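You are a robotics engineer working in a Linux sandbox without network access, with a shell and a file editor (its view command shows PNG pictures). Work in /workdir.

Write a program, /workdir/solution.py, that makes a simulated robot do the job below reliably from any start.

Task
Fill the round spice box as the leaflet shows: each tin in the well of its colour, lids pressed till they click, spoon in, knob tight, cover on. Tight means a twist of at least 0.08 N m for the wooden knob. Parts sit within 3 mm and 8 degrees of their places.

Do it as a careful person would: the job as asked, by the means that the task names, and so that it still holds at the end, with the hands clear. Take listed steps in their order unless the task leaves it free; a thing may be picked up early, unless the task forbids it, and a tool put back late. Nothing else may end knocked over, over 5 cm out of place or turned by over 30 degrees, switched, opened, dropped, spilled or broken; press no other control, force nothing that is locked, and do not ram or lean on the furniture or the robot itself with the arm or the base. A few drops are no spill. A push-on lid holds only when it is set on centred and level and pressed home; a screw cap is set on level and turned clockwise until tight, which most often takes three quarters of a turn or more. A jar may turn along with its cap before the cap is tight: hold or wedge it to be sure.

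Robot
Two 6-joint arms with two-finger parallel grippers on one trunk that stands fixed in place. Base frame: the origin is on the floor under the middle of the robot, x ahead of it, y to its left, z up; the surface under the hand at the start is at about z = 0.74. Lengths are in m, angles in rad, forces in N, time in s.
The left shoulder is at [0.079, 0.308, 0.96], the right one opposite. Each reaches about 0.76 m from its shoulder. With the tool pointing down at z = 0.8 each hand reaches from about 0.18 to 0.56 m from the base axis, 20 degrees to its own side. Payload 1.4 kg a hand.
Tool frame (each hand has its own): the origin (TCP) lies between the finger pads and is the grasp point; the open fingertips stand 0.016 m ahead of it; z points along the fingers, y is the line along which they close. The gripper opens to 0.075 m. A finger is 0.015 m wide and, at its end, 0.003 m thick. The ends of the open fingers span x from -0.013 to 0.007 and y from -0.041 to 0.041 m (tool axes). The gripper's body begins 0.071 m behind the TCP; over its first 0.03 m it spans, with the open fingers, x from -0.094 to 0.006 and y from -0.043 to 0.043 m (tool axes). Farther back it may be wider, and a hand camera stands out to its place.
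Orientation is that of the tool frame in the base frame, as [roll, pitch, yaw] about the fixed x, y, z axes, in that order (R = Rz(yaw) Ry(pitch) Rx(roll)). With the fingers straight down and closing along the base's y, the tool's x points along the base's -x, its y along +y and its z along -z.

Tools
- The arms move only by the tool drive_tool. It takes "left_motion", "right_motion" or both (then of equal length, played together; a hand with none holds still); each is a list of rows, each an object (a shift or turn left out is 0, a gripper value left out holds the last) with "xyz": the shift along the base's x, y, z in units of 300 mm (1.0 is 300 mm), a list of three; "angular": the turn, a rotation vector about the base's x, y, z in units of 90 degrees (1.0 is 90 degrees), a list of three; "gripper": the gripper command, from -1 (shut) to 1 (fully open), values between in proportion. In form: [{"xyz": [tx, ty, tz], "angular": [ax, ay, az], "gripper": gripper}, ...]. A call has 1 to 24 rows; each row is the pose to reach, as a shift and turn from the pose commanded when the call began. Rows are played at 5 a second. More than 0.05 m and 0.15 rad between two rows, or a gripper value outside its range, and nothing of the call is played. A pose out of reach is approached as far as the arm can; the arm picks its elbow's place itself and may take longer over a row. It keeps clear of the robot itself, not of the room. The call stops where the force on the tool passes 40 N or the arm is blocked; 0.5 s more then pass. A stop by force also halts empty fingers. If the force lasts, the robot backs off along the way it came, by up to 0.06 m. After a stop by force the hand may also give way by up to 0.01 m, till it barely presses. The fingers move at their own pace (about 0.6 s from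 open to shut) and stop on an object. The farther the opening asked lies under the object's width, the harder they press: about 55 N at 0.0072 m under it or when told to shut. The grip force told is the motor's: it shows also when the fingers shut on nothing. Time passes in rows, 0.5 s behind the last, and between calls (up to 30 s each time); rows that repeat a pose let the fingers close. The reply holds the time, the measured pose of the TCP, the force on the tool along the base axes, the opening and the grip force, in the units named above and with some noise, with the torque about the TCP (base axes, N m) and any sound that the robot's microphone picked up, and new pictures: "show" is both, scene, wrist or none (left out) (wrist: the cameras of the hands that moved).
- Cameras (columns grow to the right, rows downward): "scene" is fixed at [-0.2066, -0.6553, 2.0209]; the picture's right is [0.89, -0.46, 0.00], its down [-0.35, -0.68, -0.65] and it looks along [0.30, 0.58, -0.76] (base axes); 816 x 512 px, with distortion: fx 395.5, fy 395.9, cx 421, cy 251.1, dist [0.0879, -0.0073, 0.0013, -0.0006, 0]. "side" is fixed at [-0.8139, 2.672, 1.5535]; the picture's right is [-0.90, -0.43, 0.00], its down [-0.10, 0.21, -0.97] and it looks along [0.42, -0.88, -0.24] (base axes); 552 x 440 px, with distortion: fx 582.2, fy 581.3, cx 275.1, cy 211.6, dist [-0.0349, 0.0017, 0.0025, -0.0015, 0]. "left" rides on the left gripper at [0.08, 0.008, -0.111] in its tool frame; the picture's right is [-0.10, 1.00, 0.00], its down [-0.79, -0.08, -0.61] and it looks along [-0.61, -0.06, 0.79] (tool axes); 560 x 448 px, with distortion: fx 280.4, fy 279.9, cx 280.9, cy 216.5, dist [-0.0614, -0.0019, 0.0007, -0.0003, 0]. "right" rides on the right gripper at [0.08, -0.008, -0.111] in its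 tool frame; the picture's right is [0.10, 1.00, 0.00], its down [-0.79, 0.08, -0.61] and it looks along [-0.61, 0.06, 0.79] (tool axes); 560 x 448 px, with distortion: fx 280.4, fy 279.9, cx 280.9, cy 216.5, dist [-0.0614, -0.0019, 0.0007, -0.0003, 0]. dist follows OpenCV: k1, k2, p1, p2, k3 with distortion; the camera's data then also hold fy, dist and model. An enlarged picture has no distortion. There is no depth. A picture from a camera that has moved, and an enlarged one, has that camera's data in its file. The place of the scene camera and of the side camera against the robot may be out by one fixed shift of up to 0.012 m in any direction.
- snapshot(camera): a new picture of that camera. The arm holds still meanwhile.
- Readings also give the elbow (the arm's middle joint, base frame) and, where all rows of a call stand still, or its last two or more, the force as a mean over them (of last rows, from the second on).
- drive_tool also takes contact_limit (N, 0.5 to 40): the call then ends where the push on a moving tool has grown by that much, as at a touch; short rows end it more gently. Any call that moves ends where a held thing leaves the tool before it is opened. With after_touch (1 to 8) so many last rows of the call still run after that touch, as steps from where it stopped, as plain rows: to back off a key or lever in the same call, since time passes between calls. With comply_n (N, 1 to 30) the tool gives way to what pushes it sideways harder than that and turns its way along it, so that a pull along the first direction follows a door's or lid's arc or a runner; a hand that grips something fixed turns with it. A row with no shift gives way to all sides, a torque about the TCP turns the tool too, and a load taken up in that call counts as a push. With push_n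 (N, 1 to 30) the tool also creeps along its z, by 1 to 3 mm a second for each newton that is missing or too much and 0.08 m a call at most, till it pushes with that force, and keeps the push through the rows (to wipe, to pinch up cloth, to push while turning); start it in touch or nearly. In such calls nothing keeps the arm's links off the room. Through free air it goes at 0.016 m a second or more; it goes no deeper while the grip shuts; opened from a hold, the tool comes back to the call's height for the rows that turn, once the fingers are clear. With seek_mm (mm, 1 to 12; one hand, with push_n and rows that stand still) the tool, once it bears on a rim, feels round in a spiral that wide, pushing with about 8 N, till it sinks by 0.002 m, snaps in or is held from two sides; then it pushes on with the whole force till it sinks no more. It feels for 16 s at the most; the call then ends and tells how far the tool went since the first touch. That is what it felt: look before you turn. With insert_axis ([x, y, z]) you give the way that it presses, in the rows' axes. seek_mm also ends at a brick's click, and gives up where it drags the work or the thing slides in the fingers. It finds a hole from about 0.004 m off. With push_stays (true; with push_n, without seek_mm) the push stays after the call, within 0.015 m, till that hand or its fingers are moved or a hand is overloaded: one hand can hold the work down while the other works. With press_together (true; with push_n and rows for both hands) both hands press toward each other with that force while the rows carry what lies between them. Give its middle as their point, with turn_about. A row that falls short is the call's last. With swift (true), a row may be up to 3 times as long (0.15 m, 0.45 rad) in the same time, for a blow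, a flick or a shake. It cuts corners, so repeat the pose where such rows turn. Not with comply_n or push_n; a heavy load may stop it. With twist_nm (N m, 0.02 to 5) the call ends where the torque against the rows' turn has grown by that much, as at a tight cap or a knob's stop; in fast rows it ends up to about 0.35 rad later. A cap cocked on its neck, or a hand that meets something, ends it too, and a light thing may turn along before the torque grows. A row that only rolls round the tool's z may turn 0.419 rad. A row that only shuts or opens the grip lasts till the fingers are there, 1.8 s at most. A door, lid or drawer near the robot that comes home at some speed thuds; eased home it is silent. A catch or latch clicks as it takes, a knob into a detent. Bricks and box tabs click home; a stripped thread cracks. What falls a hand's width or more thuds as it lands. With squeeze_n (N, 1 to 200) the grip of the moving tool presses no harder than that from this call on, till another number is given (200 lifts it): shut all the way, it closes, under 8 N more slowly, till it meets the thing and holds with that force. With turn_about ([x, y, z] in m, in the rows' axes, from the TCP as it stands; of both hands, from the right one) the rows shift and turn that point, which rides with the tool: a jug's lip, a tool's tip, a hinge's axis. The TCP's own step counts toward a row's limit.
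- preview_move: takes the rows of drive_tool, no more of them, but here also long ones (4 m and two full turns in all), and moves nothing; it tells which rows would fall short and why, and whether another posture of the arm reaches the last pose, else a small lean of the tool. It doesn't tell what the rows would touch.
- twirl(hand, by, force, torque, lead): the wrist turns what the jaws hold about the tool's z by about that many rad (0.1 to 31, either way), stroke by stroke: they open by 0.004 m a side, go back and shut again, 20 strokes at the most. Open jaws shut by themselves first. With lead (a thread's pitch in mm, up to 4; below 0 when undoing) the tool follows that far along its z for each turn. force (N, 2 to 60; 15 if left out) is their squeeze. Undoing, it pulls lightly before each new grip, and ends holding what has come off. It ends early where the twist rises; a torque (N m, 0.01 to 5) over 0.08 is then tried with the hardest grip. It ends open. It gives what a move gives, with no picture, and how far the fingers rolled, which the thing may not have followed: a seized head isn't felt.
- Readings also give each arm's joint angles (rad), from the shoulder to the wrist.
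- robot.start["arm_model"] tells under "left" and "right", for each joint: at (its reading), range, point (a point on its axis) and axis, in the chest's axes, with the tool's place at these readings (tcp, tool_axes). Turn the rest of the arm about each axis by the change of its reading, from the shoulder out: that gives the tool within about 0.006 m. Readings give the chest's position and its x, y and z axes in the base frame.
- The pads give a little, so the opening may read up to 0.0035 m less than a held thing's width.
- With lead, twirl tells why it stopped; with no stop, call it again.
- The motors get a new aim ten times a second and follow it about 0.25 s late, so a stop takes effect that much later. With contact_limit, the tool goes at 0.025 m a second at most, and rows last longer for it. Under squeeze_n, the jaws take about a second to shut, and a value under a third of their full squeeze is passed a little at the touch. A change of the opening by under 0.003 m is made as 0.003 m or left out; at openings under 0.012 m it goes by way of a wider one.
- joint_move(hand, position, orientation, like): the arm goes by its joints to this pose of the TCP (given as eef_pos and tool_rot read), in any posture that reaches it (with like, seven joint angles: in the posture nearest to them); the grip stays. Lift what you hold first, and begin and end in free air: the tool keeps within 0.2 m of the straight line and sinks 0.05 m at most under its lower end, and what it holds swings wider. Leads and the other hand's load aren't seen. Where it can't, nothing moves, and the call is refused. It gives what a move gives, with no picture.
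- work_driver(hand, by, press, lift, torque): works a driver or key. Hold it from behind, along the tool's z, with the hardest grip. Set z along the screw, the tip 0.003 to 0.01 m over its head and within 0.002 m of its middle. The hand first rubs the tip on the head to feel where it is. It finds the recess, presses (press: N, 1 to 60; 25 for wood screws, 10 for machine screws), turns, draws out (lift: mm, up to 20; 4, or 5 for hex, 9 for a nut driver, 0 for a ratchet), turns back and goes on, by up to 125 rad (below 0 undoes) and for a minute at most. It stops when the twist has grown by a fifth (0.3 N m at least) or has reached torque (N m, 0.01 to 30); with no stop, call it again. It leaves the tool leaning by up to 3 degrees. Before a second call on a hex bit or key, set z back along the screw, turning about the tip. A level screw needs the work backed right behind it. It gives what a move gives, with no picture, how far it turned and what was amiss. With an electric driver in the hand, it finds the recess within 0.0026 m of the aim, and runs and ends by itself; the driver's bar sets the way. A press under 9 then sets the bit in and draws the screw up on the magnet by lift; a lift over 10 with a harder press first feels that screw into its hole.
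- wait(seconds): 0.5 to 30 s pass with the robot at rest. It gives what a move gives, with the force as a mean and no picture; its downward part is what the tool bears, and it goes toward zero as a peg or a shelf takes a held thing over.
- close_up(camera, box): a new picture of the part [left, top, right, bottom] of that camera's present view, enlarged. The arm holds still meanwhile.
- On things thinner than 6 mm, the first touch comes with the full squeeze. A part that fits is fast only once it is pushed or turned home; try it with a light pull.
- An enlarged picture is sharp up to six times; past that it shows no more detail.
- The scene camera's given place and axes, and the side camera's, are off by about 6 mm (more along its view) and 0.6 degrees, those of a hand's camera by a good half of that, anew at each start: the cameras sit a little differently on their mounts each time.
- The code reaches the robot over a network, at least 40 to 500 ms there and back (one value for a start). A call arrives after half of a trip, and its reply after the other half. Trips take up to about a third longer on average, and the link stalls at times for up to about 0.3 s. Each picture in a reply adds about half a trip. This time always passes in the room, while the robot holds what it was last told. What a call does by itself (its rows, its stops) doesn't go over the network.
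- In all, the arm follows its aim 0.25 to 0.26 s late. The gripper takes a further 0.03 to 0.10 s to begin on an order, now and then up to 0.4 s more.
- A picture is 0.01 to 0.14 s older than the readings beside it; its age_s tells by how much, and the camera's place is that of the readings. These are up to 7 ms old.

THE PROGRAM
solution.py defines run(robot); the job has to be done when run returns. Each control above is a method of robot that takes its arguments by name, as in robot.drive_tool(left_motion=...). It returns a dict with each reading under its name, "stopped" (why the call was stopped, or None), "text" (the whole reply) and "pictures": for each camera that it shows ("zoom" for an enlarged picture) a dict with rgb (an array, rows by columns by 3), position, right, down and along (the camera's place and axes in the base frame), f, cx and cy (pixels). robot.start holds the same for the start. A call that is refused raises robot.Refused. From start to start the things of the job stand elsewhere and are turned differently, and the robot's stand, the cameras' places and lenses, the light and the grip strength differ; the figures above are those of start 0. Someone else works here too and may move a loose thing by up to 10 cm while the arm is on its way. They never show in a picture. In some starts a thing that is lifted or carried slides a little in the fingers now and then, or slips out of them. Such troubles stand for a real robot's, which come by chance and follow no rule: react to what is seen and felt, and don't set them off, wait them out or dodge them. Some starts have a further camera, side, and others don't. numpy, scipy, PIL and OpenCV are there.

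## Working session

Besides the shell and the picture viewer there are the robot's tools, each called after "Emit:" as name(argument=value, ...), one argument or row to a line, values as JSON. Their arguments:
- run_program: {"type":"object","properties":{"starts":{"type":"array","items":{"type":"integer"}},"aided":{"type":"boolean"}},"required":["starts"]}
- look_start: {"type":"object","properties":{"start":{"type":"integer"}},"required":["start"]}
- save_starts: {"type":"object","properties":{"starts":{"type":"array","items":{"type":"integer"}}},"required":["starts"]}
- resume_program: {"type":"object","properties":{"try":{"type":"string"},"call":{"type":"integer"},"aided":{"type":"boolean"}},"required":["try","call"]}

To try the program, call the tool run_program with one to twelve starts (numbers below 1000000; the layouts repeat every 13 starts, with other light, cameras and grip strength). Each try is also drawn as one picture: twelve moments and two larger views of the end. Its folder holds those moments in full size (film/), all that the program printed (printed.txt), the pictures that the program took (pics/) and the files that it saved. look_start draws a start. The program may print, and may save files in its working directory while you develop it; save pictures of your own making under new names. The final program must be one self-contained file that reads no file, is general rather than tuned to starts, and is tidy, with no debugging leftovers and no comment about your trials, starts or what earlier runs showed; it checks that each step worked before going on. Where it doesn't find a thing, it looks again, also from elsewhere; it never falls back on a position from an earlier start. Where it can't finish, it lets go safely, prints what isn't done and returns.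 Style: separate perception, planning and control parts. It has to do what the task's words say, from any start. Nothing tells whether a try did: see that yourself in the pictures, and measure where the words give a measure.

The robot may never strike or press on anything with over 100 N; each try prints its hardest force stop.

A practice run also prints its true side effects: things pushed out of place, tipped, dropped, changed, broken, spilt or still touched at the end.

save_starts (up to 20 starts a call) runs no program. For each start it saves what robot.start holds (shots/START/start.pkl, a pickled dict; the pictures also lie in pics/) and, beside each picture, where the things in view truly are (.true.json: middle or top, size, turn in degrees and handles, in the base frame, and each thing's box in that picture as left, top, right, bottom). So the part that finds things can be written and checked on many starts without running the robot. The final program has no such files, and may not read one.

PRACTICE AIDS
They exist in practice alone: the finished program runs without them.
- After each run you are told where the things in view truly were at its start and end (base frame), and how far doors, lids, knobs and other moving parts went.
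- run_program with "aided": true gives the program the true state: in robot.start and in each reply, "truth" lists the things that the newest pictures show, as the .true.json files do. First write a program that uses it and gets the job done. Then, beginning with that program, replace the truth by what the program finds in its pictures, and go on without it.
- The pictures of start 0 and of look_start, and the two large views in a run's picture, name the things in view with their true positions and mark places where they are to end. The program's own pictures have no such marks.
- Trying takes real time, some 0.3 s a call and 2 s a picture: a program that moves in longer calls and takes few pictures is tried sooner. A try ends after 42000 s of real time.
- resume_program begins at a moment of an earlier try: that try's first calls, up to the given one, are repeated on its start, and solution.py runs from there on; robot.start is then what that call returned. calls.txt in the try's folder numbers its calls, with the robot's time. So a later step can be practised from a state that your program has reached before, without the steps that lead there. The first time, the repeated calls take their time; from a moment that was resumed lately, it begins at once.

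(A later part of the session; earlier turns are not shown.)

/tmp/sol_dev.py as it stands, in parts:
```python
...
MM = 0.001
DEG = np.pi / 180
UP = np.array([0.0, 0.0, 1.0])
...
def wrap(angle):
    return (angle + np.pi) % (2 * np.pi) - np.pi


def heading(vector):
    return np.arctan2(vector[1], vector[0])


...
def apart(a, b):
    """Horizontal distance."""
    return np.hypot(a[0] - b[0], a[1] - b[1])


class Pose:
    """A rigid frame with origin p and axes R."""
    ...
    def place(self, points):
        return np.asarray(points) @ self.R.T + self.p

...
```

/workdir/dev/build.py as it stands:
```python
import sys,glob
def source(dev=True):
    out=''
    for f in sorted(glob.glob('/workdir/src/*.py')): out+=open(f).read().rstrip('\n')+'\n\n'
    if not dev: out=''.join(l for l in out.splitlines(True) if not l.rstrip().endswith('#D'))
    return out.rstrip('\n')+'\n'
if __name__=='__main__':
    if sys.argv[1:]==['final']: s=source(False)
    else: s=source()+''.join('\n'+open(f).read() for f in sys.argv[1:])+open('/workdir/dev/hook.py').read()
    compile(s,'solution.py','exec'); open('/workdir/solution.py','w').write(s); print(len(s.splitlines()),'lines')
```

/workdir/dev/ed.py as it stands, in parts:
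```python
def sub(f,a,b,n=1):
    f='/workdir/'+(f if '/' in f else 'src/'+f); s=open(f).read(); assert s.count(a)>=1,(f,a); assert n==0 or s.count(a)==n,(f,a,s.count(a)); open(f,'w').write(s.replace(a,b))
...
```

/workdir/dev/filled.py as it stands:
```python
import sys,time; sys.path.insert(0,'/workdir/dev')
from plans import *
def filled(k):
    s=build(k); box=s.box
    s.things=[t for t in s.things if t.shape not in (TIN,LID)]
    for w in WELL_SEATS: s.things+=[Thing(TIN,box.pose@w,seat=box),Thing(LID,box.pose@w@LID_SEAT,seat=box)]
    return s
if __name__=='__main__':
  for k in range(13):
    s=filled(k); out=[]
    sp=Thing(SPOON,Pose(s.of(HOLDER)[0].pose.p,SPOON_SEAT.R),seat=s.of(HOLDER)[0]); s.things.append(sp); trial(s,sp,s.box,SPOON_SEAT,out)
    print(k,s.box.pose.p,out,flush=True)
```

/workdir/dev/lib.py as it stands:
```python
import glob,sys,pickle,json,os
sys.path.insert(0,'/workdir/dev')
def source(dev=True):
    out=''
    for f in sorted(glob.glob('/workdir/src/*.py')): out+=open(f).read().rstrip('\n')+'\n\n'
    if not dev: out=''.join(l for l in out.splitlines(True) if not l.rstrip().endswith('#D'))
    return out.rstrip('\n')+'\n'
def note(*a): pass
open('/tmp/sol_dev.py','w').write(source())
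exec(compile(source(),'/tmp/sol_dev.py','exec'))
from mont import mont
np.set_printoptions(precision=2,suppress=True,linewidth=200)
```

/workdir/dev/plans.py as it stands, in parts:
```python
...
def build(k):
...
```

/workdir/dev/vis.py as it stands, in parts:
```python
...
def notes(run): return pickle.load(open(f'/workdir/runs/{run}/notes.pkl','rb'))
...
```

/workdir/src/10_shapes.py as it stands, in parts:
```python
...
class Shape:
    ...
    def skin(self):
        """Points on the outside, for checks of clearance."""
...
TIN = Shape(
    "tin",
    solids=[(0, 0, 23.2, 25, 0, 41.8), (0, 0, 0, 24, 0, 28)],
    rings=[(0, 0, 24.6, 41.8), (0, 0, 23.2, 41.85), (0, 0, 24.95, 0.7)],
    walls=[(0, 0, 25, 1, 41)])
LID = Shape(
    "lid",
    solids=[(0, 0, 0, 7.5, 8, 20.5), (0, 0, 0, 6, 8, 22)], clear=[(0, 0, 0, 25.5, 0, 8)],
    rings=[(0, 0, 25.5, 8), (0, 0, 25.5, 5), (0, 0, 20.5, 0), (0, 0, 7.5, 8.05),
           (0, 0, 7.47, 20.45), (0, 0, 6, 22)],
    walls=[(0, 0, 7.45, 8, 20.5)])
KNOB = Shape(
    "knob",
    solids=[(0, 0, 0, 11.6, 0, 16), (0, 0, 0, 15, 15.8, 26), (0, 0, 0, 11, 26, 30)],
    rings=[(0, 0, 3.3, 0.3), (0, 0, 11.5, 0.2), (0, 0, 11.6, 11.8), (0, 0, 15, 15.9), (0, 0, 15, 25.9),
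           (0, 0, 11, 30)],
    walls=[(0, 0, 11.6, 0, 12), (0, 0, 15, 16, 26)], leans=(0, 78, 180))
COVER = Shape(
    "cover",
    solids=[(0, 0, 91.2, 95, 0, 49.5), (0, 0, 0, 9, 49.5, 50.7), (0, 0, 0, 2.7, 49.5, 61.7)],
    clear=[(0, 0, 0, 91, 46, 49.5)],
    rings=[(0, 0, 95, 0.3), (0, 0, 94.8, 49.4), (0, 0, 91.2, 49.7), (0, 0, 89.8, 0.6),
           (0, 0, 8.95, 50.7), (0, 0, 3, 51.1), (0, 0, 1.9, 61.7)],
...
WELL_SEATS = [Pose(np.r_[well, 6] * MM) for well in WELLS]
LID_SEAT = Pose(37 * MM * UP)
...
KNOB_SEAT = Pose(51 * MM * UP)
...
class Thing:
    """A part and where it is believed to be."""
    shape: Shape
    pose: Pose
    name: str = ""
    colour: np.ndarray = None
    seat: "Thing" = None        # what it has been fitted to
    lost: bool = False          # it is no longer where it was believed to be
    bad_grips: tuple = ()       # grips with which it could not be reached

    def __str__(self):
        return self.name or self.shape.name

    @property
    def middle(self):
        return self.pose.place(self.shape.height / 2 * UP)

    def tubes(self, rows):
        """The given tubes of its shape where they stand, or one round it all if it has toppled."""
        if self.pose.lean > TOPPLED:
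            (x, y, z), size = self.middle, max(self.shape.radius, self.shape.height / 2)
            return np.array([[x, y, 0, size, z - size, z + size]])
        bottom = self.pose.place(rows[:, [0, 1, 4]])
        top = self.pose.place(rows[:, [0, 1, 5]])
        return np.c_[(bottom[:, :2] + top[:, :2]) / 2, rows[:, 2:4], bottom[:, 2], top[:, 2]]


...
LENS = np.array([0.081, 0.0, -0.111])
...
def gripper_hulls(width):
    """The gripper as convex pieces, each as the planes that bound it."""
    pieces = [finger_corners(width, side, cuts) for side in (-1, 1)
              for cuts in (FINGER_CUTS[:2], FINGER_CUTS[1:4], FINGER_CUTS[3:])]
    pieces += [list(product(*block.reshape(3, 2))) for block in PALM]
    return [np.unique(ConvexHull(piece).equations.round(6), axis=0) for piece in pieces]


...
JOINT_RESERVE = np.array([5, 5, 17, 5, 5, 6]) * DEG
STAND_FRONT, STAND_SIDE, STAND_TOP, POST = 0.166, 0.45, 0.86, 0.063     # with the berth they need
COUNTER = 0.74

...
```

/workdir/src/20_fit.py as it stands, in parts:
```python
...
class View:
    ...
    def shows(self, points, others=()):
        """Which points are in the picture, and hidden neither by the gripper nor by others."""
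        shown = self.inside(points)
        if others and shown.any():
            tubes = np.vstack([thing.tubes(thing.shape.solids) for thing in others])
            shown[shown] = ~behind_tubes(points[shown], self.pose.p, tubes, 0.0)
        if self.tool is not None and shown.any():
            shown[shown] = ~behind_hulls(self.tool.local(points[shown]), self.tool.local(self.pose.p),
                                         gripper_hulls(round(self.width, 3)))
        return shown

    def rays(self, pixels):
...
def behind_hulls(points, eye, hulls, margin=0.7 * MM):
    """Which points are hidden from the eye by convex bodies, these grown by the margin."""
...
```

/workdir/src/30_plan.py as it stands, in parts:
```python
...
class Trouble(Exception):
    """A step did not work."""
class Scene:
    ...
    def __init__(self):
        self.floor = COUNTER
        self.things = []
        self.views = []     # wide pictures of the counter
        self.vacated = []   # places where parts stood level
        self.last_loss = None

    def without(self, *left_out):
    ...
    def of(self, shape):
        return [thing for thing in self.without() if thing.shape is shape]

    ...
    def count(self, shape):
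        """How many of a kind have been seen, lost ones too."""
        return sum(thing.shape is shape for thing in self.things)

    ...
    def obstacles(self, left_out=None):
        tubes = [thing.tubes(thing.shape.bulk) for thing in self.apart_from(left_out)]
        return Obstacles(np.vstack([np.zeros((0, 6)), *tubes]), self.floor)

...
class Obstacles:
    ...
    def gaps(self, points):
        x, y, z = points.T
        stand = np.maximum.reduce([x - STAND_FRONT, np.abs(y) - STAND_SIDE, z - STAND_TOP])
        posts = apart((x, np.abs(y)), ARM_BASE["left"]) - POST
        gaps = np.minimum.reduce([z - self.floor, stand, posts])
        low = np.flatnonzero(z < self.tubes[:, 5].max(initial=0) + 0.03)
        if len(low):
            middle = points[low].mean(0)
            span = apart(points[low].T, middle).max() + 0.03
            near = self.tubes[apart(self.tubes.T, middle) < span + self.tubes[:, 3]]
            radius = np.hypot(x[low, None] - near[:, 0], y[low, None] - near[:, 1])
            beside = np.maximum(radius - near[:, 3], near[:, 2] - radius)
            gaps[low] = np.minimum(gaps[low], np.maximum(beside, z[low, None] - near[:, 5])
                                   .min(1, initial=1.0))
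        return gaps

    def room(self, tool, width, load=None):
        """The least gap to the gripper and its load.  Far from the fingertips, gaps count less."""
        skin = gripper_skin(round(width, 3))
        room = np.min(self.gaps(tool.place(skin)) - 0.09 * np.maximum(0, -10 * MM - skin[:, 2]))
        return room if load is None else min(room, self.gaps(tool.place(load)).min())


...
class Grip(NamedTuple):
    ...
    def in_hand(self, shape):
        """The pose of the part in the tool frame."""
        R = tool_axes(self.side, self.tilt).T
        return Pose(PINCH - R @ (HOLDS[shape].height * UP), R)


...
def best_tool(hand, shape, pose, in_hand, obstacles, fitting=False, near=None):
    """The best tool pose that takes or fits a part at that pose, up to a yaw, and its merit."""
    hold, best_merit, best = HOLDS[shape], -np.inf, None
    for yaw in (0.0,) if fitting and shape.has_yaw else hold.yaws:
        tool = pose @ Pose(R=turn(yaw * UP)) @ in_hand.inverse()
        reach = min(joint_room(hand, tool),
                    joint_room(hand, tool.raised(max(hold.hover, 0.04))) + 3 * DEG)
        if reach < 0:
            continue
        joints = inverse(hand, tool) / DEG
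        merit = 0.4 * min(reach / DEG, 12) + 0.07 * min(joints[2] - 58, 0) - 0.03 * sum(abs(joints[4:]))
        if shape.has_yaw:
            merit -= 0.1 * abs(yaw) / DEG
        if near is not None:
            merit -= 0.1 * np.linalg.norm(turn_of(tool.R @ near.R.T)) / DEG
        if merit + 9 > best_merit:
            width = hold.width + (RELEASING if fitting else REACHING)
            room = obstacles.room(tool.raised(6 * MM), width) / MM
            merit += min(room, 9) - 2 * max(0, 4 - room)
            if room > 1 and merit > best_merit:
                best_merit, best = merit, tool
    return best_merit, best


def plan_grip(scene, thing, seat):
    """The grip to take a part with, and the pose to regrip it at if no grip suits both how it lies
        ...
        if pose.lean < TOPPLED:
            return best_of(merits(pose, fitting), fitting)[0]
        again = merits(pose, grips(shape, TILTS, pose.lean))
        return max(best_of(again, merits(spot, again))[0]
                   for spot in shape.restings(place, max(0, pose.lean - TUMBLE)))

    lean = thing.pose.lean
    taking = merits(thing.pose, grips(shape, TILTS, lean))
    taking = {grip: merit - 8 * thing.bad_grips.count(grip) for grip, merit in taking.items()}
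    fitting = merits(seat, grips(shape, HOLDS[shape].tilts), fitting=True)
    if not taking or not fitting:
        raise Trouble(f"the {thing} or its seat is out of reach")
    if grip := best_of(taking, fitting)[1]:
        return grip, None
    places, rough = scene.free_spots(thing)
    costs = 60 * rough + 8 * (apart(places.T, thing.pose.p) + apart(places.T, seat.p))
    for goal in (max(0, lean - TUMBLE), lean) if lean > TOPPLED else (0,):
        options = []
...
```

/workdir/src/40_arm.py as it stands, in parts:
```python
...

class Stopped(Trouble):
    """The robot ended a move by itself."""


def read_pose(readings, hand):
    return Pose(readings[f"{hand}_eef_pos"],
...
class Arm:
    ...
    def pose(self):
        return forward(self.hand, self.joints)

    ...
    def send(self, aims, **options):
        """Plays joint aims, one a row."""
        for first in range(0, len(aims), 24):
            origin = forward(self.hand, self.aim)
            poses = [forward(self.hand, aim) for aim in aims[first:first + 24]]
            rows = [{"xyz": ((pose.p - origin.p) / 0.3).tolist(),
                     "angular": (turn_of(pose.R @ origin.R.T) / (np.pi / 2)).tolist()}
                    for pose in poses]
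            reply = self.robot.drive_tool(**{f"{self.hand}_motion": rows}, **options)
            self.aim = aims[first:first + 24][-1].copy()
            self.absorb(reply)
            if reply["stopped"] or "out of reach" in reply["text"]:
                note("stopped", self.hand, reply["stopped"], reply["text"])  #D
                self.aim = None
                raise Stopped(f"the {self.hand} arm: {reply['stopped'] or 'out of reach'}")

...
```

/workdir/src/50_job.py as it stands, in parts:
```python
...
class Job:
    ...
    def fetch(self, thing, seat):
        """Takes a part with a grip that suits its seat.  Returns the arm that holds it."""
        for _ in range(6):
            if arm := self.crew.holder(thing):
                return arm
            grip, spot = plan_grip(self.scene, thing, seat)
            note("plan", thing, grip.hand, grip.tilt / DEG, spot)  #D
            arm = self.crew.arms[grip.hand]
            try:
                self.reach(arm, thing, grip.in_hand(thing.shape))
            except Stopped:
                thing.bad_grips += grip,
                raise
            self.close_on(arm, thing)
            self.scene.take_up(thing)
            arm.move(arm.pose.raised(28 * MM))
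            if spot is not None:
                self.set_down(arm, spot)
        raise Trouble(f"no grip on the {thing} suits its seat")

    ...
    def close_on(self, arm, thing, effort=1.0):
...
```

View /workdir/v/a.png

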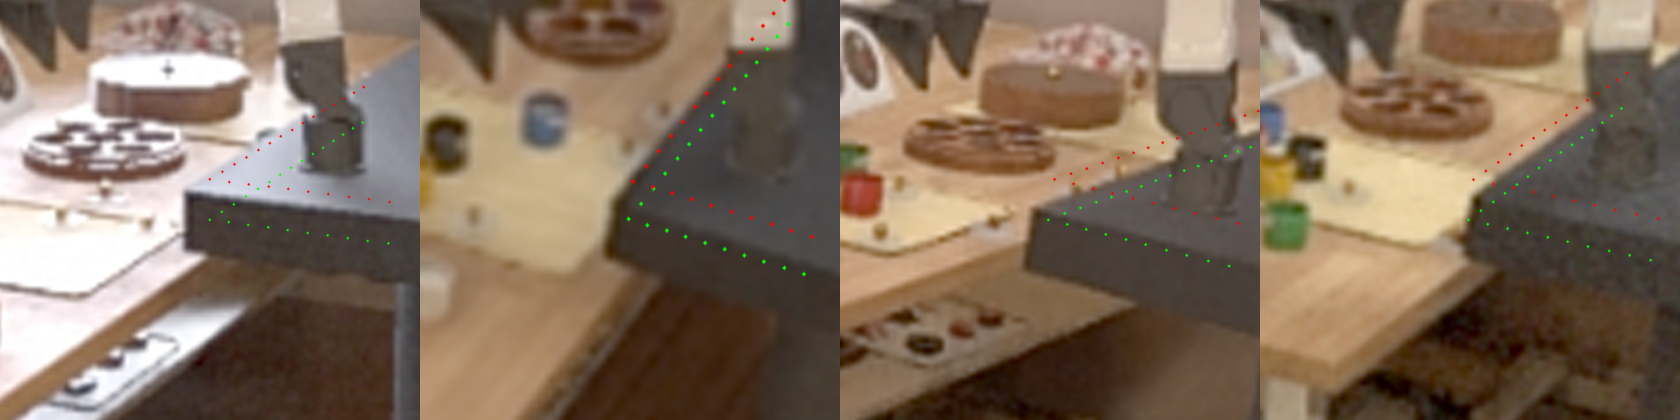

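```bash
cd /workdir && python - <<'E'
import sys; sys.path.insert(0,'/workdir/dev')
from ed import *
f='10_shapes.py'
sub(f,'''STAND_FRONT, STAND_SIDE, STAND_TOP, POST = 0.166, 0.45, 0.86, 0.063     # with the berth they need
''','''STAND = np.array([(1, 0, 0, -0.166), (0, 1, 0, -0.45), (0, -1, 0, -0.45), (0, 0, 1, -0.86)])  # its planes
POST = 0.063    # the berth that an arm's base needs
''')
sub(f,'''    bad_grips: tuple = ()       # grips with which it could not be reached
''','')
f='20_fit.py'
sub(f,'''hidden neither by the gripper nor by others."""''','''hidden neither by the robot nor by others."""''')
sub(f,'''                                         gripper_hulls(round(self.width, 3)))
        return shown''','''                                         gripper_hulls(round(self.width, 3)))
            shown &= ~behind_hulls(points, self.pose.p, [STAND])
        return shown''')
f='30_plan.py'
sub(f,'''        stand = np.maximum.reduce([x - STAND_FRONT, np.abs(y) - STAND_SIDE, z - STAND_TOP])
''','''        stand = (points @ STAND[:, :3].T + STAND[:, 3]).max(1)
''')
sub(f,'''        self.last_loss = None
''','''        self.misses = []    # grips that failed, each with its place
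        self.last_loss = None
''')
sub(f,'''            merit += min(room, 9) - 2 * max(0, 4 - room)
''','''            hidden = behind_hulls(pose.place(shape.skin[::3]), tool.place(LENS) + 0.045 * UP, [STAND])
            merit += min(room, 9) - 2 * max(0, 4 - room) - 20 * hidden.mean()
''')
sub(f,'''    taking = {grip: merit - 8 * thing.bad_grips.count(grip) for grip, merit in taking.items()}
''','''    missed = [grip for grip, place in scene.misses if apart(place, thing.pose.p) < 15 * MM]
    taking = {grip: merit - 8 * missed.count(grip) for grip, merit in taking.items()}
''')
f='50_job.py'
sub(f,'''            except Stopped:
                thing.bad_grips += grip,
                raise
            self.close_on(arm, thing)
''','''                self.close_on(arm, thing)
            except Trouble:
                self.scene.misses.append((grip, thing.pose.p))
                raise
''')
f='40_arm.py'
sub(f,'''class Stopped(Trouble):
    """The robot ended a move by itself."""


''','')
sub(f,'raise Stopped(f"the {self.hand} arm: {','raise Trouble(f"the {self.hand} arm stopped: {')
E
grep -n "Stopped\|STAND_" src/*.py; cat > /tmp/k.py <<'E'
import sys,time; sys.path.insert(0,'/workdir/dev')
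from filled import *
for sh,p in [(LID,(0.188,-0.222)),(LID,(0.185,-0.3)),(LID,(0.185,0)),(LID,(0.185,0.38)),(TIN,(0.19,-0.25)),(KNOB,(0.19,-0.44)),(TIN,(0.22,-0.125)),(TIN,(0.224,0.165))]:
    s=build(10); out=[]; s.things=[t for t in s.things if apart(t.pose.p,p)>0.05]
    t=Thing(sh,Pose((*p,COUNTER))); s.things.append(t); base,seat=(s.of(COVER)[0],KNOB_SEAT) if sh is KNOB else (s.box,WELL_SEATS[4]@(LID_SEAT if sh is LID else Pose()))
    try:
        g,spot=plan_grip(s,t,base.pose@seat); m,tool=best_tool(g.hand,sh,t.pose,g.in_hand(sh),s.obstacles(t))
        print(sh.name,p,g.hand,round(g.tilt/DEG),'az',round(wrap(heading(tool.R[:,1])-np.pi/2)/DEG),'m %.1f'%m,'hidden %.2f'%behind_hulls(t.pose.place(sh.skin),tool.place(LENS)+0.045*UP,[STAND]).mean(),'room %.1f'%(s.obstacles(t).room(tool,0.031)/MM),spot is not None)
    except Trouble as e: print(sh.name,p,e)
E
python /tmp/k.py
```

```text
lid (0.188, -0.222) right -20 az 20 m 10.0 hidden 0.20 room 9.3 False
lid (0.185, -0.3) right -30 az 20 m 7.9 hidden 0.12 room 5.9 False
lid (0.185, 0) right -30 az 0 m 9.4 hidden 0.12 room 8.6 False
lid (0.185, 0.38) left -30 az 10 m 10.6 hidden 0.12 room 8.6 False
tin (0.19, -0.25) right -20 az 10 m 6.1 hidden 0.33 room 14.2 False
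knob (0.19, -0.44) right -20 az -20 m 11.9 hidden 0.04 room 11.4 True
tin (0.22, -0.125) right 0 az 30 m 13.4 hidden 0.00 room 15.0 False
tin (0.224, 0.165) right 0 az -20 m 11.2 hidden 0.00 room 15.0 False
```

```bash
cd /workdir && python dev/build.py && python dev/log.py 025_start16 0 9999 plan,inspect,gripped,held,seated,knob | sed -n '/plan spoon/,$p' | cut -c1-150; cat > dev/stats.py <<'E'
import sys; sys.path.insert(0,'/workdir/dev')
from vis import *
import collections
runs=[os.path.basename(r) for a in sys.argv[1:] for r in sorted(glob.glob(f'/workdir/runs/{a}*'))]
M=collections.defaultdict(list)
for run in runs:
    first=True
    for n in notes(run):
        c,t,*a=n
        if t=='gripped': first=True
        if t in('inspect','held','base','seated'):
            M[t,a[1]['shape']].append((round(float(a[2]['match']),2),run[9:],c))
            d=np.linalg.norm(a[2]['p']-a[1]['p'])/MM; r=np.arccos(min(1,a[2]['R'][:,2]@a[1]['R'][:,2]))/DEG
            if t=='held':
                if d>(5 if first else 2.5) or r>(7 if first else 4): print(run,c,'held moved',a[1]['shape'],'%.1f mm %.1f deg m %.2f'%(d,r,a[2]['match']),first)
                first=False
            if t=='seated' and (d>1.8 or r>3): print(run,c,'seated off',a[1]['shape'],'%.1f mm %.1f deg'%(d,r))
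            if t=='inspect' and d>9: print(run,c,'inspect off',a[1]['shape'],'%.1f mm m %.2f'%(d,a[2]['match']))
        if t=='call' and a[2].get('heard') and 'snap' not in str(a[2]['heard']): print(run,c,'heard',a[2]['heard'])
for k,v in sorted(M.items()): print(k,len(v),'med',np.median([x[0] for x in v]),sorted(v)[:3])
E
python dev/stats.py 025
```

```text
2144 lines
377 plan spoon [ 443.1 -528.3  747.4] right 0 None
380 inspect spoon holder m 0.82 n 94 d [-0.8  2.6 -0. ] lean [-1.  -0.3]
380 inspect spoon m 0.83 n 81 d [-0.9  0.3  0.3] lean [0.9 1.7]
384 gripped right w 3.6 pinch at [ 1.9 -2.  52.4] q [-25.  47.  78.  57.  -0. -96.]
387 held spoon m 0.79 n 64 d [-1.7 -1.6 -0.4] lean [-1.4  0.3]
389 held spoon m 0.81 n 61 d [-0.1 -0.  -0. ] lean [ 0.1 -0.3]
391 held spoon m 0.87 n 54 d [0.  0.2 0. ] lean [-0.7 -0.7]
393 held spoon m 0.82 n 54 d [-0.  -0.  -0.2] lean [-0.9 -0.7]
395 held spoon m 0.82 n 58 d [ 0.   0.2 -0.3] lean [-0.4 -0.7]
401 seated spoon m 0.68 n 77 d [ 0.1 -0.5 -0.4] lean [1.4 0.6]
401 plan knob [ 338.1 -613.7  772.3] right -132 [ 355.6 -497.7  761.6]
405 inspect knob m 0.76 n 181 d [-1.9  0.6 -1. ] lean [177.7  -9.3]
408 gripped right w 28.7 pinch at [  0.   -1.6 -20.4] q [-48.  33. 139. -41.   3.   0.]
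414 plan knob [ 357.3 -498.4  759.6] right -38 [ 355.6 -482.9  743. ]
416 inspect knob m 0.95 n 112 d [ 0.  -9.9 -0.4] lean [-78.9  -1.2]
418 gripped right w 28.4 pinch at [-1.9 20.5  3.7] q [-23.  21. 147. -21.  31.  67.]
424 plan knob [ 359.4 -485.5  750.8] right 15 None
426 inspect knob m 0.84 n 142 d [ 3.2 -3.6 -3.7] lean [-1.3  0.5]
428 gripped right w 28.7 pinch at [-0.7  0.6 18.2] q [-31.  29. 117.  18.   1.  -0.]
431 held knob m 0.86 n 142 d [-0.1  0.5 -0.3] lean [-0.4  0.3]
433 held knob m 0.88 n 145 d [-0.1  0.   0. ] lean [-0.9 -0.2]
435 held knob m 0.88 n 143 d [ 0.1 -0.  -0. ] lean [-1.1 -0.4]
444 knob 0.84 0.76 [-0.1  1.4  5. ]
445 gripped right w 28.7 pinch at [-1.9 -3.9 19.3] q [ -12.   41.   81.   62.  -13. -109.]
453 knob 0.84 0.74 [-0.   1.   4.7]
454 gripped right w 28.7 pinch at [-1.3 -2.2 20.7] q [ -12.   40.   82.   62.  -13. -109.]
462 knob 0.88 0.74 [-0.   1.4  3.9]
463 gripped right w 28.7 pinch at [-0.5 -1.7 20. ] q [ -12.   40.   83.   62.  -13. -110.]
471 knob 0.83 0.78 [-0.1  1.5  3.3]
472 gripped right w 28.7 pinch at [ 0.4 -3.4 20.6] q [ -12.   40.   83.   62.  -13. -110.]
480 knob 0.81 0.77 [-0.2  1.8  2.4]
481 gripped right w 28.7 pinch at [-0.1 -3.3 20.8] q [ -12.   40.   84.   61.  -13. -111.]
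489 knob 0.78 0.75 [-0.   1.   2.4]
490 gripped right w 28.7 pinch at [-1.  -3.  18.9] q [ -13.   40.   84.   62.  -13. -112.]
498 knob 0.86 0.74 [-0.   1.3  1.5]
499 gripped right w 28.4 pinch at [-0.  -1.9 20.2] q [ -12.   40.   85.   60.  -13. -108.]
507 knob 0.86 0.75 [0.  1.2 1.1]
508 gripped right w 28.7 pinch at [-0.7 -1.9 20. ] q [ -13.   39.   85.   60.  -13. -109.]
516 knob 0.85 0.74 [0.  1.3 0.3]
517 gripped right w 28.7 pinch at [-1.3 -2.7 22.3] q [ -13.   39.   86.   60.  -13. -110.]
525 knob 0.85 0.75 [-0.   1.4 -0.3]
526 gripped right w 28.4 pinch at [-0.5 -2.6 20.2] q [ -13.   39.   87.   59.  -13. -110.]
534 knob 0.86 0.77 [-0.   1.4 -0.6]
535 plan cover [ 465.9 -388.7  746.7] right 15 None
538 inspect cover m 0.81 n 323 d [ 1.4 -0.8  0.1] lean [-0.9  0.3]
540 gripped right w 28.4 pinch at [ 1.5  0.8 72.3] q [-12.  34.  95.  36.   0.  -2.]
543 held cover m 0.85 n 347 d [-0.   0.3 -0.1] lean [ 1.1 -0.3]
545 held cover m 0.81 n 323 d [-0.1 -0.  -0.1] lean [ 0.3 -0.4]
547 held cover m 0.81 n 326 d [ 0.  0. -0.] lean [ 0.4 -0.5]
556 seated cover m 0.82 n 247 d [-0.6 -0.7  0.6] lean [-0.  -0.2]
025_start16 83 inspect off tin 27.2 mm m 0.91
025_start16 416 inspect off knob 9.9 mm m 0.95
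025_start20 306 inspect off lid 20.8 mm m 0.20
025_start23 134 inspect off tin 15.7 mm m 0.30
025_start23 162 inspect off tin 12.1 mm m 0.92
025_start23 178 inspect off tin 11.6 mm m 0.85
('base', 'box') 854 med 0.71 [(0.55, '24', 313), (0.56, '18', 221), (0.56, '20', 234)]
('base', 'cover') 32 med 0.9 [(0.57, '24', 423), (0.59, '24', 423), (0.74, '24', 421)]
('held', 'cover') 16 med 0.85 [(0.81, '16', 545), (0.81, '16', 547), (0.82, '18', 507)]
('held', 'knob') 16 med 0.92 [(0.86, '16', 431), (0.88, '16', 433), (0.88, '16', 435)]
('held', 'lid') 152 med 0.79 [(0.68, '24', 377), (0.69, '24', 379), (0.71, '24', 383)]
('held', 'spoon') 22 med 0.775 [(0.61, '18', 375), (0.62, '18', 373), (0.62, '18', 377)]
('held', 'tin') 144 med 0.81 [(0.66, '24', 137), (0.67, '24', 218), (0.69, '16', 183)]
('inspect', 'cover') 5 med 0.81 [(0.74, '24', 526), (0.78, '20', 505), (0.81, '16', 538)]
('inspect', 'knob') 7 med 0.93 [(0.76, '16', 405), (0.84, '16', 426), (0.89, '24', 414)]
('inspect', 'lid') 51 med 0.86 [(0.2, '20', 306), (0.37, '23', 385), (0.37, '23', 407)]
('inspect', 'spoon') 5 med 0.82 [(0.65, '24', 396), (0.75, '18', 362), (0.82, '19', 378)]
('inspect', 'spoon holder') 5 med 0.9 [(0.82, '16', 380), (0.86, '24', 396), (0.9, '19', 378)]
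('inspect', 'tin') 45 med 0.85 [(0.3, '23', 134), (0.74, '24', 131), (0.75, '16', 196)]
('seated', 'cover') 5 med 0.82 [(0.78, '20', 525), (0.82, '16', 556), (0.82, '18', 516)]
('seated', 'lid') 41 med 0.82 [(0.63, '23', 309), (0.67, '20', 284), (0.67, '24', 323)]
('seated', 'spoon') 5 med 0.74 [(0.68, '16', 401), (0.74, '18', 383), (0.74, '20', 390)]
('seated', 'tin') 42 med 0.865 [(0.73, '24', 192), (0.75, '16', 216), (0.77, '24', 99)]
```

Emit:
run_program(
  starts=[36,25,13,14,41,60],
)

```text
start 36: the program ran to its end; ended at 1263 s after 686 calls; force stops 0; side effects: none; picture: runs/026_start36/film.png
truly, at the start (base frame, m): round spice box middle [0.419, -0.042, 0.755], turned -84.0 degrees; turmeric tin middle [0.408, 0.317, 0.765], turned -90.0 degrees; chili tin middle [0.583, 0.482, 0.761], turned 131.0 degrees; salt tin middle [0.683, 0.271, 0.761], turned -70.0 degrees; mint tin middle [0.222, -0.125, 0.761], turned 143.0 degrees; cumin tin middle [0.325, 0.305, 0.765], turned 123.0 degrees; mustard tin middle [0.408, 0.235, 0.765], turned -90.0 degrees; coriander tin middle [0.479, 0.162, 0.765], turned -18.0 degrees; spice spoon middle [0.372, -0.497, 0.777], turned -92.0 degrees; glazed box cover middle [0.418, -0.364, 0.779], turned -92.0 degrees; clear lid middle [0.455, 0.459, 0.751], turned -72.0 degrees; clear lid middle [0.317, 0.47, 0.751], turned 28.0 degrees; clear lid middle [0.336, 0.165, 0.755], turned 120.0 degrees; clear lid middle [0.208, -0.002, 0.751], turned -77.0 degrees; clear lid middle [0.253, 0.188, 0.755], turned -76.0 degrees; clear lid middle [0.191, -0.218, 0.751], turned 74.0 degrees
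truly, at the end (base frame, m): round spice box middle [0.418, -0.041, 0.755], turned -84.0 degrees; turmeric tin middle [0.418, -0.041, 0.767], turned -136.0 degrees; chili tin middle [0.424, -0.099, 0.767], turned 3.0 degrees; salt tin middle [0.471, -0.064, 0.767], turned -103.0 degrees; mint tin middle [0.466, -0.007, 0.767], turned 163.0 degrees; cumin tin middle [0.412, 0.017, 0.767], turned 69.0 degrees; mustard tin middle [0.365, -0.017, 0.767], turned -74.0 degrees; coriander tin middle [0.371, -0.075, 0.767], turned -142.0 degrees; spice spoon middle [0.344, -0.049, 0.775], turned -85.0 degrees; glazed box cover middle [0.418, -0.041, 0.793], turned -159.0 degrees; clear lid middle [0.412, 0.017, 0.794], turned -136.0 degrees; clear lid middle [0.365, -0.017, 0.794], turned -46.0 degrees; clear lid middle [0.466, -0.007, 0.794], turned 117.0 degrees; clear lid middle [0.418, -0.041, 0.794], turned -152.0 degrees; clear lid middle [0.471, -0.064, 0.794], turned -123.0 degrees; clear lid middle [0.371, -0.075, 0.794], turned -155.0 degrees
Trouble: the turmeric is not where it was.
Trouble: the left arm stopped: stopped in row 5 (left hand): the held thing left the tool; the commanded pose is now the measured one.
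Trouble: the mint could not be lined up.
Trouble: the mint could not be lined up.
Trouble: no clear way for the left arm.
Trouble: no clear way for the left arm.
Trouble: no room for the left hand with the salt.
Trouble: no room for the right hand with the lid.
Trouble: the lid is not where it was.
The spice box is filled and covered.
calls 686 real s 1370 cpu 152

start 25: the program ran to its end; ended at 1026 s after 517 calls; force stops 0; side effects: none; picture: runs/026_start25/film.png
truly, at the start (base frame, m): round spice box middle [0.415, -0.099, 0.755], turned -84.0 degrees; turmeric tin middle [0.408, 0.317, 0.765], turned -90.0 degrees; chili tin middle [0.33, 0.317, 0.765], turned -90.0 degrees; salt tin middle [0.486, 0.24, 0.765], turned -74.0 degrees; mint tin middle [0.62, 0.424, 0.761], turned -161.0 degrees; cumin tin middle [0.425, 0.438, 0.761], turned 14.0 degrees; mustard tin middle [0.408, 0.235, 0.765], turned -90.0 degrees; coriander tin middle [0.368, 0.158, 0.765], turned 61.0 degrees; spice spoon middle [0.388, -0.461, 0.777], turned -90.0 degrees; glazed box cover middle [0.427, -0.326, 0.779], turned -90.0 degrees; clear lid middle [0.324, 0.478, 0.751], turned -134.0 degrees; clear lid middle [0.309, 0.047, 0.751], turned 0.0 degrees; clear lid middle [0.239, 0.223, 0.755], turned 80.0 degrees; clear lid middle [0.221, 0.031, 0.751], turned -61.0 degrees; clear lid middle [0.323, 0.234, 0.755], turned -171.0 degrees; clear lid middle [0.331, -0.504, 0.756], turned 112.0 degrees
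truly, at the end (base frame, m): round spice box middle [0.416, -0.1, 0.755], turned -84.0 degrees; turmeric tin middle [0.416, -0.1, 0.767], turned -143.0 degrees; chili tin middle [0.422, -0.158, 0.767], turned -142.0 degrees; salt tin middle [0.469, -0.123, 0.767], turned -107.0 degrees; mint tin middle [0.462, -0.066, 0.767], turned 176.0 degrees; cumin tin middle [0.41, -0.042, 0.767], turned -60.0 degrees; mustard tin middle [0.363, -0.077, 0.767], turned -70.0 degrees; coriander tin middle [0.369, -0.135, 0.767], turned 39.0 degrees; spice spoon middle [0.34, -0.108, 0.775], turned -86.0 degrees; glazed box cover middle [0.416, -0.1, 0.793], turned 173.0 degrees; clear lid middle [0.369, -0.135, 0.794], turned 132.0 degrees; clear lid middle [0.416, -0.1, 0.794], turned -19.0 degrees; clear lid middle [0.41, -0.042, 0.794], turned 39.0 degrees; clear lid middle [0.462, -0.066, 0.794], turned -171.0 degrees; clear lid middle [0.469, -0.123, 0.794], turned 157.0 degrees; clear lid middle [0.422, -0.158, 0.794], turned 168.0 degrees
The spice box is filled and covered.
calls 517 real s 1140 cpu 112

start 13: the program ran to its end; ended at 1079 s after 575 calls; force stops 0; side effects: none; picture: runs/026_start13/film.png
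truly, at the start (base frame, m): round spice box middle [0.454, -0.008, 0.755], turned -90.0 degrees; turmeric tin middle [0.458, 0.417, 0.765], turned -90.0 degrees; chili tin middle [0.293, 0.616, 0.761], turned -34.0 degrees; salt tin middle [0.438, 0.545, 0.761], turned 90.0 degrees; mint tin middle [0.264, -0.064, 0.761], turned -48.0 degrees; cumin tin middle [0.636, 0.578, 0.761], turned 43.0 degrees; mustard tin middle [0.458, 0.335, 0.765], turned -90.0 degrees; coriander tin middle [0.63, 0.299, 0.761], turned 61.0 degrees; spice spoon middle [0.439, -0.38, 0.777], turned -90.0 degrees; glazed box cover middle [0.479, -0.245, 0.779], turned -90.0 degrees; clear lid middle [0.557, 0.422, 0.755], turned -6.0 degrees; clear lid middle [0.381, 0.143, 0.751], turned 83.0 degrees; clear lid middle [0.381, 0.252, 0.755], turned 54.0 degrees; clear lid middle [0.539, 0.273, 0.755], turned 6.0 degrees; clear lid middle [0.286, 0.241, 0.755], turned -2.0 degrees; clear lid middle [0.37, -0.532, 0.751], turned 69.0 degrees
truly, at the end (base frame, m): round spice box middle [0.454, -0.008, 0.755], turned -90.0 degrees; turmeric tin middle [0.454, -0.008, 0.767], turned -152.0 degrees; chili tin middle [0.454, -0.066, 0.767], turned 166.0 degrees; salt tin middle [0.504, -0.037, 0.767], turned 10.0 degrees; mint tin middle [0.504, 0.021, 0.767], turned 2.0 degrees; cumin tin middle [0.454, 0.05, 0.767], turned -50.0 degrees; mustard tin middle [0.404, 0.021, 0.767], turned -90.0 degrees; coriander tin middle [0.403, -0.037, 0.767], turned 27.0 degrees; spice spoon middle [0.378, -0.008, 0.775], turned -91.0 degrees; glazed box cover middle [0.454, -0.008, 0.793], turned -179.0 degrees; clear lid middle [0.404, 0.021, 0.794], turned -55.0 degrees; clear lid middle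 [0.454, -0.008, 0.794], turned 76.0 degrees; clear lid middle [0.504, 0.021, 0.794], turned 33.0 degrees; clear lid middle [0.504, -0.037, 0.794], turned -24.0 degrees; clear lid middle [0.454, 0.05, 0.794], turned 9.0 degrees; clear lid middle [0.403, -0.037, 0.794], turned 150.0 degrees
Trouble: the lid is not where it was.
Trouble: the lid did not click.
The spice box is filled and covered.
calls 575 real s 1216 cpu 146

start 14: the program ran to its end; ended at 1226 s after 613 calls; force stops 0; side effects: none; picture: runs/026_start14/film.png
truly, at the start (base frame, m): round spice box middle [0.391, -0.058, 0.755], turned -95.0 degrees; turmeric tin middle [0.408, 0.367, 0.765], turned -90.0 degrees; chili tin middle [0.564, 0.211, 0.761], turned 37.0 degrees; salt tin middle [0.31, 0.52, 0.761], turned -6.0 degrees; mint tin middle [0.565, 0.317, 0.761], turned 80.0 degrees; cumin tin middle [0.486, 0.285, 0.765], turned -90.0 degrees; mustard tin middle [0.408, 0.285, 0.765], turned -90.0 degrees; coriander tin middle [0.336, 0.19, 0.765], turned -101.0 degrees; spice spoon middle [0.389, -0.43, 0.777], turned -90.0 degrees; glazed box cover middle [0.429, -0.295, 0.779], turned -90.0 degrees; clear lid middle [0.327, 0.378, 0.755], turned -173.0 degrees; clear lid middle [0.181, 0.298, 0.753], turned 114.0 degrees; clear lid middle [0.238, 0.085, 0.751], turned 5.0 degrees; clear lid middle [0.558, 0.482, 0.751], turned 74.0 degrees; clear lid middle [0.24, 0.182, 0.755], turned 155.0 degrees; clear lid middle [0.26, -0.366, 0.759], turned 12.0 degrees
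truly, at the end (base frame, m): round spice box middle [0.391, -0.057, 0.755], turned -95.0 degrees; turmeric tin middle [0.39, -0.057, 0.767], turned -147.0 degrees; chili tin middle [0.385, -0.115, 0.767], turned -48.0 degrees; salt tin middle [0.437, -0.09, 0.767], turned -103.0 degrees; mint tin middle [0.443, -0.032, 0.767], turned 53.0 degrees; cumin tin middle [0.396, 0.0, 0.767], turned -156.0 degrees; mustard tin middle [0.343, -0.024, 0.767], turned -103.0 degrees; coriander tin middle [0.339, -0.082, 0.767], turned 123.0 degrees; spice spoon middle [0.315, -0.051, 0.775], turned -95.0 degrees; glazed box cover middle [0.39, -0.057, 0.793], turned -166.0 degrees; clear lid middle [0.385, -0.115, 0.794], turned 111.0 degrees; clear lid middle [0.396, 0.0, 0.794], turned 157.0 degrees; clear lid middle [0.39, -0.057, 0.794], turned -41.0 degrees; clear lid middle [0.339, -0.082, 0.794], turned -3.0 degrees; clear lid middle [0.443, -0.032, 0.794], turned 109.0 degrees; clear lid middle [0.437, -0.09, 0.794], turned 59.0 degrees
Trouble: the left arm stopped: stopped in row 5 (left hand): the held thing left the tool; the commanded pose is now the measured one.
The spice box is filled and covered.
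calls 613 real s 1370 cpu 163

start 41: the program ran to its end; ended at 640 s after 362 calls; force stops 0; side effects: none; picture: runs/026_start41/film.png
truly, at the start (base frame, m): round spice box middle [0.531, -0.094, 0.755], turned -113.0 degrees; turmeric tin middle [0.558, 0.317, 0.765], turned -90.0 degrees; chili tin middle [0.473, 0.249, 0.765], turned 98.0 degrees; salt tin middle [0.601, 0.397, 0.761], turned -24.0 degrees; mint tin middle [0.558, 0.153, 0.765], turned -90.0 degrees; cumin tin middle [0.434, 0.463, 0.761], turned 145.0 degrees; mustard tin middle [0.558, 0.235, 0.765], turned -90.0 degrees; coriander tin middle [0.638, 0.177, 0.765], turned 22.0 degrees; spice spoon middle [0.539, -0.48, 0.777], turned -90.0 degrees; glazed box cover middle [0.579, -0.345, 0.779], turned -90.0 degrees; clear lid middle [0.387, 0.335, 0.755], turned -67.0 degrees; clear lid middle [0.352, -0.124, 0.751], turned -84.0 degrees; clear lid middle [0.351, -0.015, 0.751], turned 26.0 degrees; clear lid middle [0.331, 0.199, 0.753], turned -167.0 degrees; clear lid middle [0.482, 0.158, 0.755], turned 109.0 degrees; clear lid middle [0.364, -0.337, 0.759], turned 130.0 degrees
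truly, at the end (base frame, m): round spice box middle [0.531, -0.094, 0.755], turned -113.0 degrees; turmeric tin middle [0.558, 0.317, 0.765], turned -90.0 degrees; chili tin middle [0.381, 0.144, 0.768], turned 148.0 degrees; salt tin middle [0.499, 0.062, 0.761], turned -64.0 degrees; mint tin middle [0.558, 0.153, 0.765], turned -90.0 degrees; cumin tin middle [0.434, 0.463, 0.761], turned 145.0 degrees; mustard tin middle [0.558, 0.235, 0.765], turned -90.0 degrees; coriander tin middle [0.473, -0.102, 0.767], turned -12.0 degrees; spice spoon middle [0.539, -0.48, 0.777], turned -90.0 degrees; glazed box cover middle [0.579, -0.345, 0.779], turned -90.0 degrees; clear lid middle [0.387, 0.335, 0.755], turned -67.0 degrees; clear lid middle [0.352, -0.124, 0.751], turned -84.0 degrees; clear lid middle [0.351, -0.015, 0.751], turned 26.0 degrees; clear lid middle [0.331, 0.199, 0.753], turned -167.0 degrees; clear lid middle [0.482, 0.158, 0.755], turned 109.0 degrees; clear lid middle [0.364, -0.337, 0.759], turned 130.0 degrees
Trouble: no room for the left hand with the turmeric.
Trouble: no room for the left hand with the turmeric.
Trouble: the turmeric or its seat is out of reach.
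Trouble: the turmeric or its seat is out of reach.
Trouble: the chili is not where it was.
Trouble: the chili is not where it was.
Trouble: the chili is not where it was.
Trouble: the chili is not where it was.
Trouble: the salt is not where it was.
Trouble: the salt is not where it was.
Not done: the tin of well 1, the tin of well 2, the tin of well 3, the tin of well 6, the tin of well 4, the tin of well 5, the lid of well 1, the lid of well 2, the lid of well 7, the lid of well 3, the lid of well 6, the lid of well 4, the lid of well 5, the spoon, the knob, the cover.
calls 362 real s 801 cpu 273

start 60: the program ran to its end; ended at 1923 s after 884 calls; force stops 0; side effects: none; picture: runs/026_start60/film.png
truly, at the start (base frame, m): round spice box middle [0.499, 0.009, 0.755], turned -88.0 degrees; turmeric tin middle [0.508, 0.417, 0.765], turned -90.0 degrees; chili tin middle [0.43, 0.417, 0.765], turned -90.0 degrees; salt tin middle [0.625, 0.526, 0.761], turned -13.0 degrees; mint tin middle [0.342, -0.044, 0.761], turned 168.0 degrees; cumin tin middle [0.585, 0.393, 0.765], turned -15.0 degrees; mustard tin middle [0.508, 0.335, 0.765], turned -90.0 degrees; coriander tin middle [0.548, 0.532, 0.761], turned -172.0 degrees; spice spoon middle [0.49, -0.374, 0.777], turned -91.0 degrees; glazed box cover middle [0.532, -0.239, 0.779], turned -91.0 degrees; clear lid middle [0.78, 0.316, 0.751], turned 0.0 degrees; clear lid middle [0.698, 0.299, 0.751], turned 46.0 degrees; clear lid middle [0.359, 0.488, 0.753], turned 155.0 degrees; clear lid middle [0.319, 0.078, 0.751], turned -36.0 degrees; clear lid middle [0.415, 0.26, 0.755], turned -62.0 degrees; clear lid middle [0.489, -0.505, 0.751], turned -118.0 degrees
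truly, at the end (base frame, m): round spice box middle [0.499, 0.009, 0.755], turned -88.0 degrees; turmeric tin middle [0.508, 0.417, 0.765], turned -90.0 degrees; chili tin middle [0.43, 0.417, 0.765], turned -90.0 degrees; salt tin middle [0.625, 0.526, 0.761], turned -13.0 degrees; mint tin middle [0.342, -0.044, 0.761], turned 168.0 degrees; cumin tin middle [0.585, 0.393, 0.765], turned -15.0 degrees; mustard tin middle [0.508, 0.335, 0.765], turned -90.0 degrees; coriander tin middle [0.548, 0.532, 0.761], turned -172.0 degrees; spice spoon middle [0.49, -0.374, 0.777], turned -91.0 degrees; glazed box cover middle [0.532, -0.239, 0.779], turned -91.0 degrees; clear lid middle [0.78, 0.316, 0.751], turned 0.0 degrees; clear lid middle [0.698, 0.299, 0.751], turned 46.0 degrees; clear lid middle [0.359, 0.488, 0.753], turned 155.0 degrees; clear lid middle [0.319, 0.078, 0.751], turned -36.0 degrees; clear lid middle [0.415, 0.26, 0.755], turned -62.0 degrees; clear lid middle [0.489, -0.505, 0.751], turned -118.0 degrees
Trouble: no turmeric is to be seen.
Trouble: no turmeric is to be seen.
Trouble: no turmeric is to be seen.
Trouble: no turmeric is to be seen.
Trouble: no mint is to be seen.
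Trouble: no mint is to be seen.
Trouble: no mint is to be seen.
Trouble: no mint is to be seen.
Trouble: no salt is to be seen.
Trouble: no salt is to be seen.
Not done: the tin of well 1, the tin of well 2, the tin of well 7, the tin of well 3, the tin of well 6, the tin of well 4, the tin of well 5, the lid of well 1, the lid of well 2, the lid of well 7, the lid of well 3, the lid of well 6, the lid of well 4, the lid of well 5, the spoon, the knob, the cover.
calls 884 real s 1948 cpu 756
```

```bash
cd /workdir && python dev/log.py 026_start60 0 130 scene,discover | grep -v "lid$" | cut -c1-900 | head -50
```

```text
35 discover cover 0.79 [ 533.6 -237.3  743. ] cover
36 discover tin 0.93 [336.9 -45.9 743. ] tin
38 discover tin 0.46 [321.7 -66.1 743. ] tin
39 discover spoon holder 0.74 [ 276.8 -165.1  743. ] knob
42 discover tin 0.76 [586. 402. 743.] tin
43 discover tin 0.72 [505.5 343.  743. ] tin
47 discover tin 0.48 [548.5 316.4 743. ] None
48 discover spoon holder 0.63 [ 493.6 -372.8  743. ] spoon holder
58 discover tin 0.48 [295.3  27.  743. ] None
66 discover tin 0.43 [ 279.1 -140.5  743. ] knob
69 discover tin 1.07 [507.5 424.6 743. ] tin
70 discover tin 0.47 [350.4  -3.2 743. ] tin
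73 discover tin 1.26 [429.3 424.7 743. ] tin
74 discover tin 1.23 [546.8 539.3 743. ] tin
78 discover tin 0.43 [517.7 533.6 743. ] None
87 discover tin 0.45 [317.5  10.2 743. ] tin
101 discover knob 0.43 [ 472.9 -373.9  743. ] None
109 discover tin 0.46 [ 281.  -133.8  743. ] knob
114 discover tin 0.43 [625.  531.2 743. ] None
117 discover spoon holder 0.44 [551.1 498.2 743. ] None
120 discover tin 0.45 [391.8 429.7 743. ] tin
125 [('box', 499, 13, 740), ('leaflet', 701, -13, 740), ('cover', 533, -238, 746), ('mint', 341, -43, 738), ('lid', 303, -253, 746), ('knob', 274, -166, 739), ('cumin', 583, 402, 745), ('mustard', 506, 343, 745), ('lid', 319, 81, 741), ('spoon holder', 494, -373, 746), ('lid', 491, -504, 741), ('lid', 415, 265, 744), ('lid', 698, 303, 740), ('turmeric', 508, 424, 745), ('chili', 429, 426, 745), ('coriander', 548, 541, 744), ('lid', 781, 325, 738), ('lid', 358, 495, 743)]
```

```bash
cd /workdir && python dev/log.py 026_start41 0 9999 scene,plan,inspect,trouble,gripped,seated | cut -c1-900 | head -60
```

```text
114 [('box', 523, -103, 740), ('leaflet', 725, 3, 740), ('lid', 362, -100, 743), ('lid', 383, 7, 747), ('lid', 330, -311, 744), ('cumin', 517, 293, 767), ('coriander', 635, 169, 739), ('mint', 555, 144, 743), ('lid', 342, 59, 743), ('lid', 322, -48, 735), ('lid', 506, 201, 761), ('cover', 573, -294, 744), ('lid', 418, 77, 748), ('lid', 397, -30, 742), ('chili', 471, 243, 743), ('spoon holder', 576, -441, 753), ('mustard', 691, 365, 777), ('lid', 436, -265, 745), ('knob', 617, -588, 753), ('lid', 411, -441, 739), ('lid', 475, -312, 749), ('lid', 450, -488, 749), ('lid', 437, -369, 745), ('lid', 411, -545, 751), ('lid', 389, -326, 750), ('salt', 599, 390, 738), ('turmeric', 721, 281, 750), ('lid', 444, -7, 741), ('lid', 470, 206, 742), ('lid',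 364, -502, 749), ('lid', 328, 194, 742), ('lid', 344, -21, 739), ('lid', 384, 330, 744), ('lid', 478, 149, 743), ('lid', 345, -132, 739)]
114 plan turmeric [721.  281.2 749.9] left 51 [513.3  36.7 743. ]
117 inspect turmeric m 0.69 n 200 d [ 5.5 -3.1  4.1] lean [0.2 8.2]
117 trouble no room for the left hand with the turmeric
119 plan turmeric [726.4 278.1 753.9] left 55 [513.3  36.7 743. ]
121 inspect turmeric m 0.70 n 202 d [ 8.2 -6.5 16.8] lean [ 0.2 10.9]
121 trouble no room for the left hand with the turmeric
123 trouble the turmeric or its seat is out of reach
125 trouble the turmeric or its seat is out of reach
127 plan chili [470.5 242.6 742.5] left 8 [373.3 136.7 743. ]
129 inspect chili m 0.82 n 186 d [-2.2 -3.1 -1.2] lean [ 0.3 -0.2]
135 gripped left w 49.0 pinch at [ 0.5 -0.2 35.1] q [-11.  42.  92.  43.   7.  69.]
141 plan chili [374.6 136.4 747.7] right 22 None
145 inspect chili m 0.21 n 187 d [ -1.6  -8.  -17.8] lean [ 1.3 -0.2]
147 trouble the chili is not where it was
167 plan chili [399.3 207.1 761. ] right 34 None
170 inspect chili m 0.35 n 173 d [  4.1  12.2 -31.5] lean [6.1 7.1]
172 trouble the chili is not where it was
241 plan chili [485.3 247.2 753.3] left 22 [513.3  36.7 743. ]
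245 inspect chili m 0.31 n 185 d [ 6.7 -2.3  2. ] lean [3.  5.8]
248 trouble the chili is not where it was
299 plan chili [483.4 242.1 755.7] left 15 [493.3  56.7 743. ]
303 inspect chili m 0.35 n 185 d [17.3 -2.9 12.9] lean [2.8 0.6]
306 trouble the chili is not where it was
308 plan coriander [634.5 170.2 736.7] left 34 None
310 inspect coriander m 0.79 n 195 d [-0.6 -5.9  4.5] lean [0.3 0.3]
313 gripped left w 49.0 pinch at [-1.   1.4 32.7] q [-14.  61.  62.  24.  -2.  -3.]
326 seated coriander m 0.68 n 157 d [-0.1 -0.6  0.3] lean [-0.5  0. ]
326 plan salt [598.2 389.  738.7] left 22 [492.2  55.1 743. ]
329 inspect salt m 0.92 n 187 d [ 0.9 -1.8 -1.6] lean [0.6 0.3]
332 gripped left w 49.0 pinch at [ 0.2  1.8 33.6] q [ 9. 61. 58. 39. -1. -1.]
338 plan salt [492.1  52.8 738.3] right 22 None
342 inspect salt m 0.39 n 192 d [ 12.4 -20.8  -5.3] lean [3.6 0.2]
345 trouble the salt is not where it was
353 plan salt [502.2 103.6 749.6] right 28 None
356 inspect salt m 0.23 n 194 d [-0.9  2.9  7.4] lean [ 4.5 -0.9]
357 trouble the salt is not where it was
```

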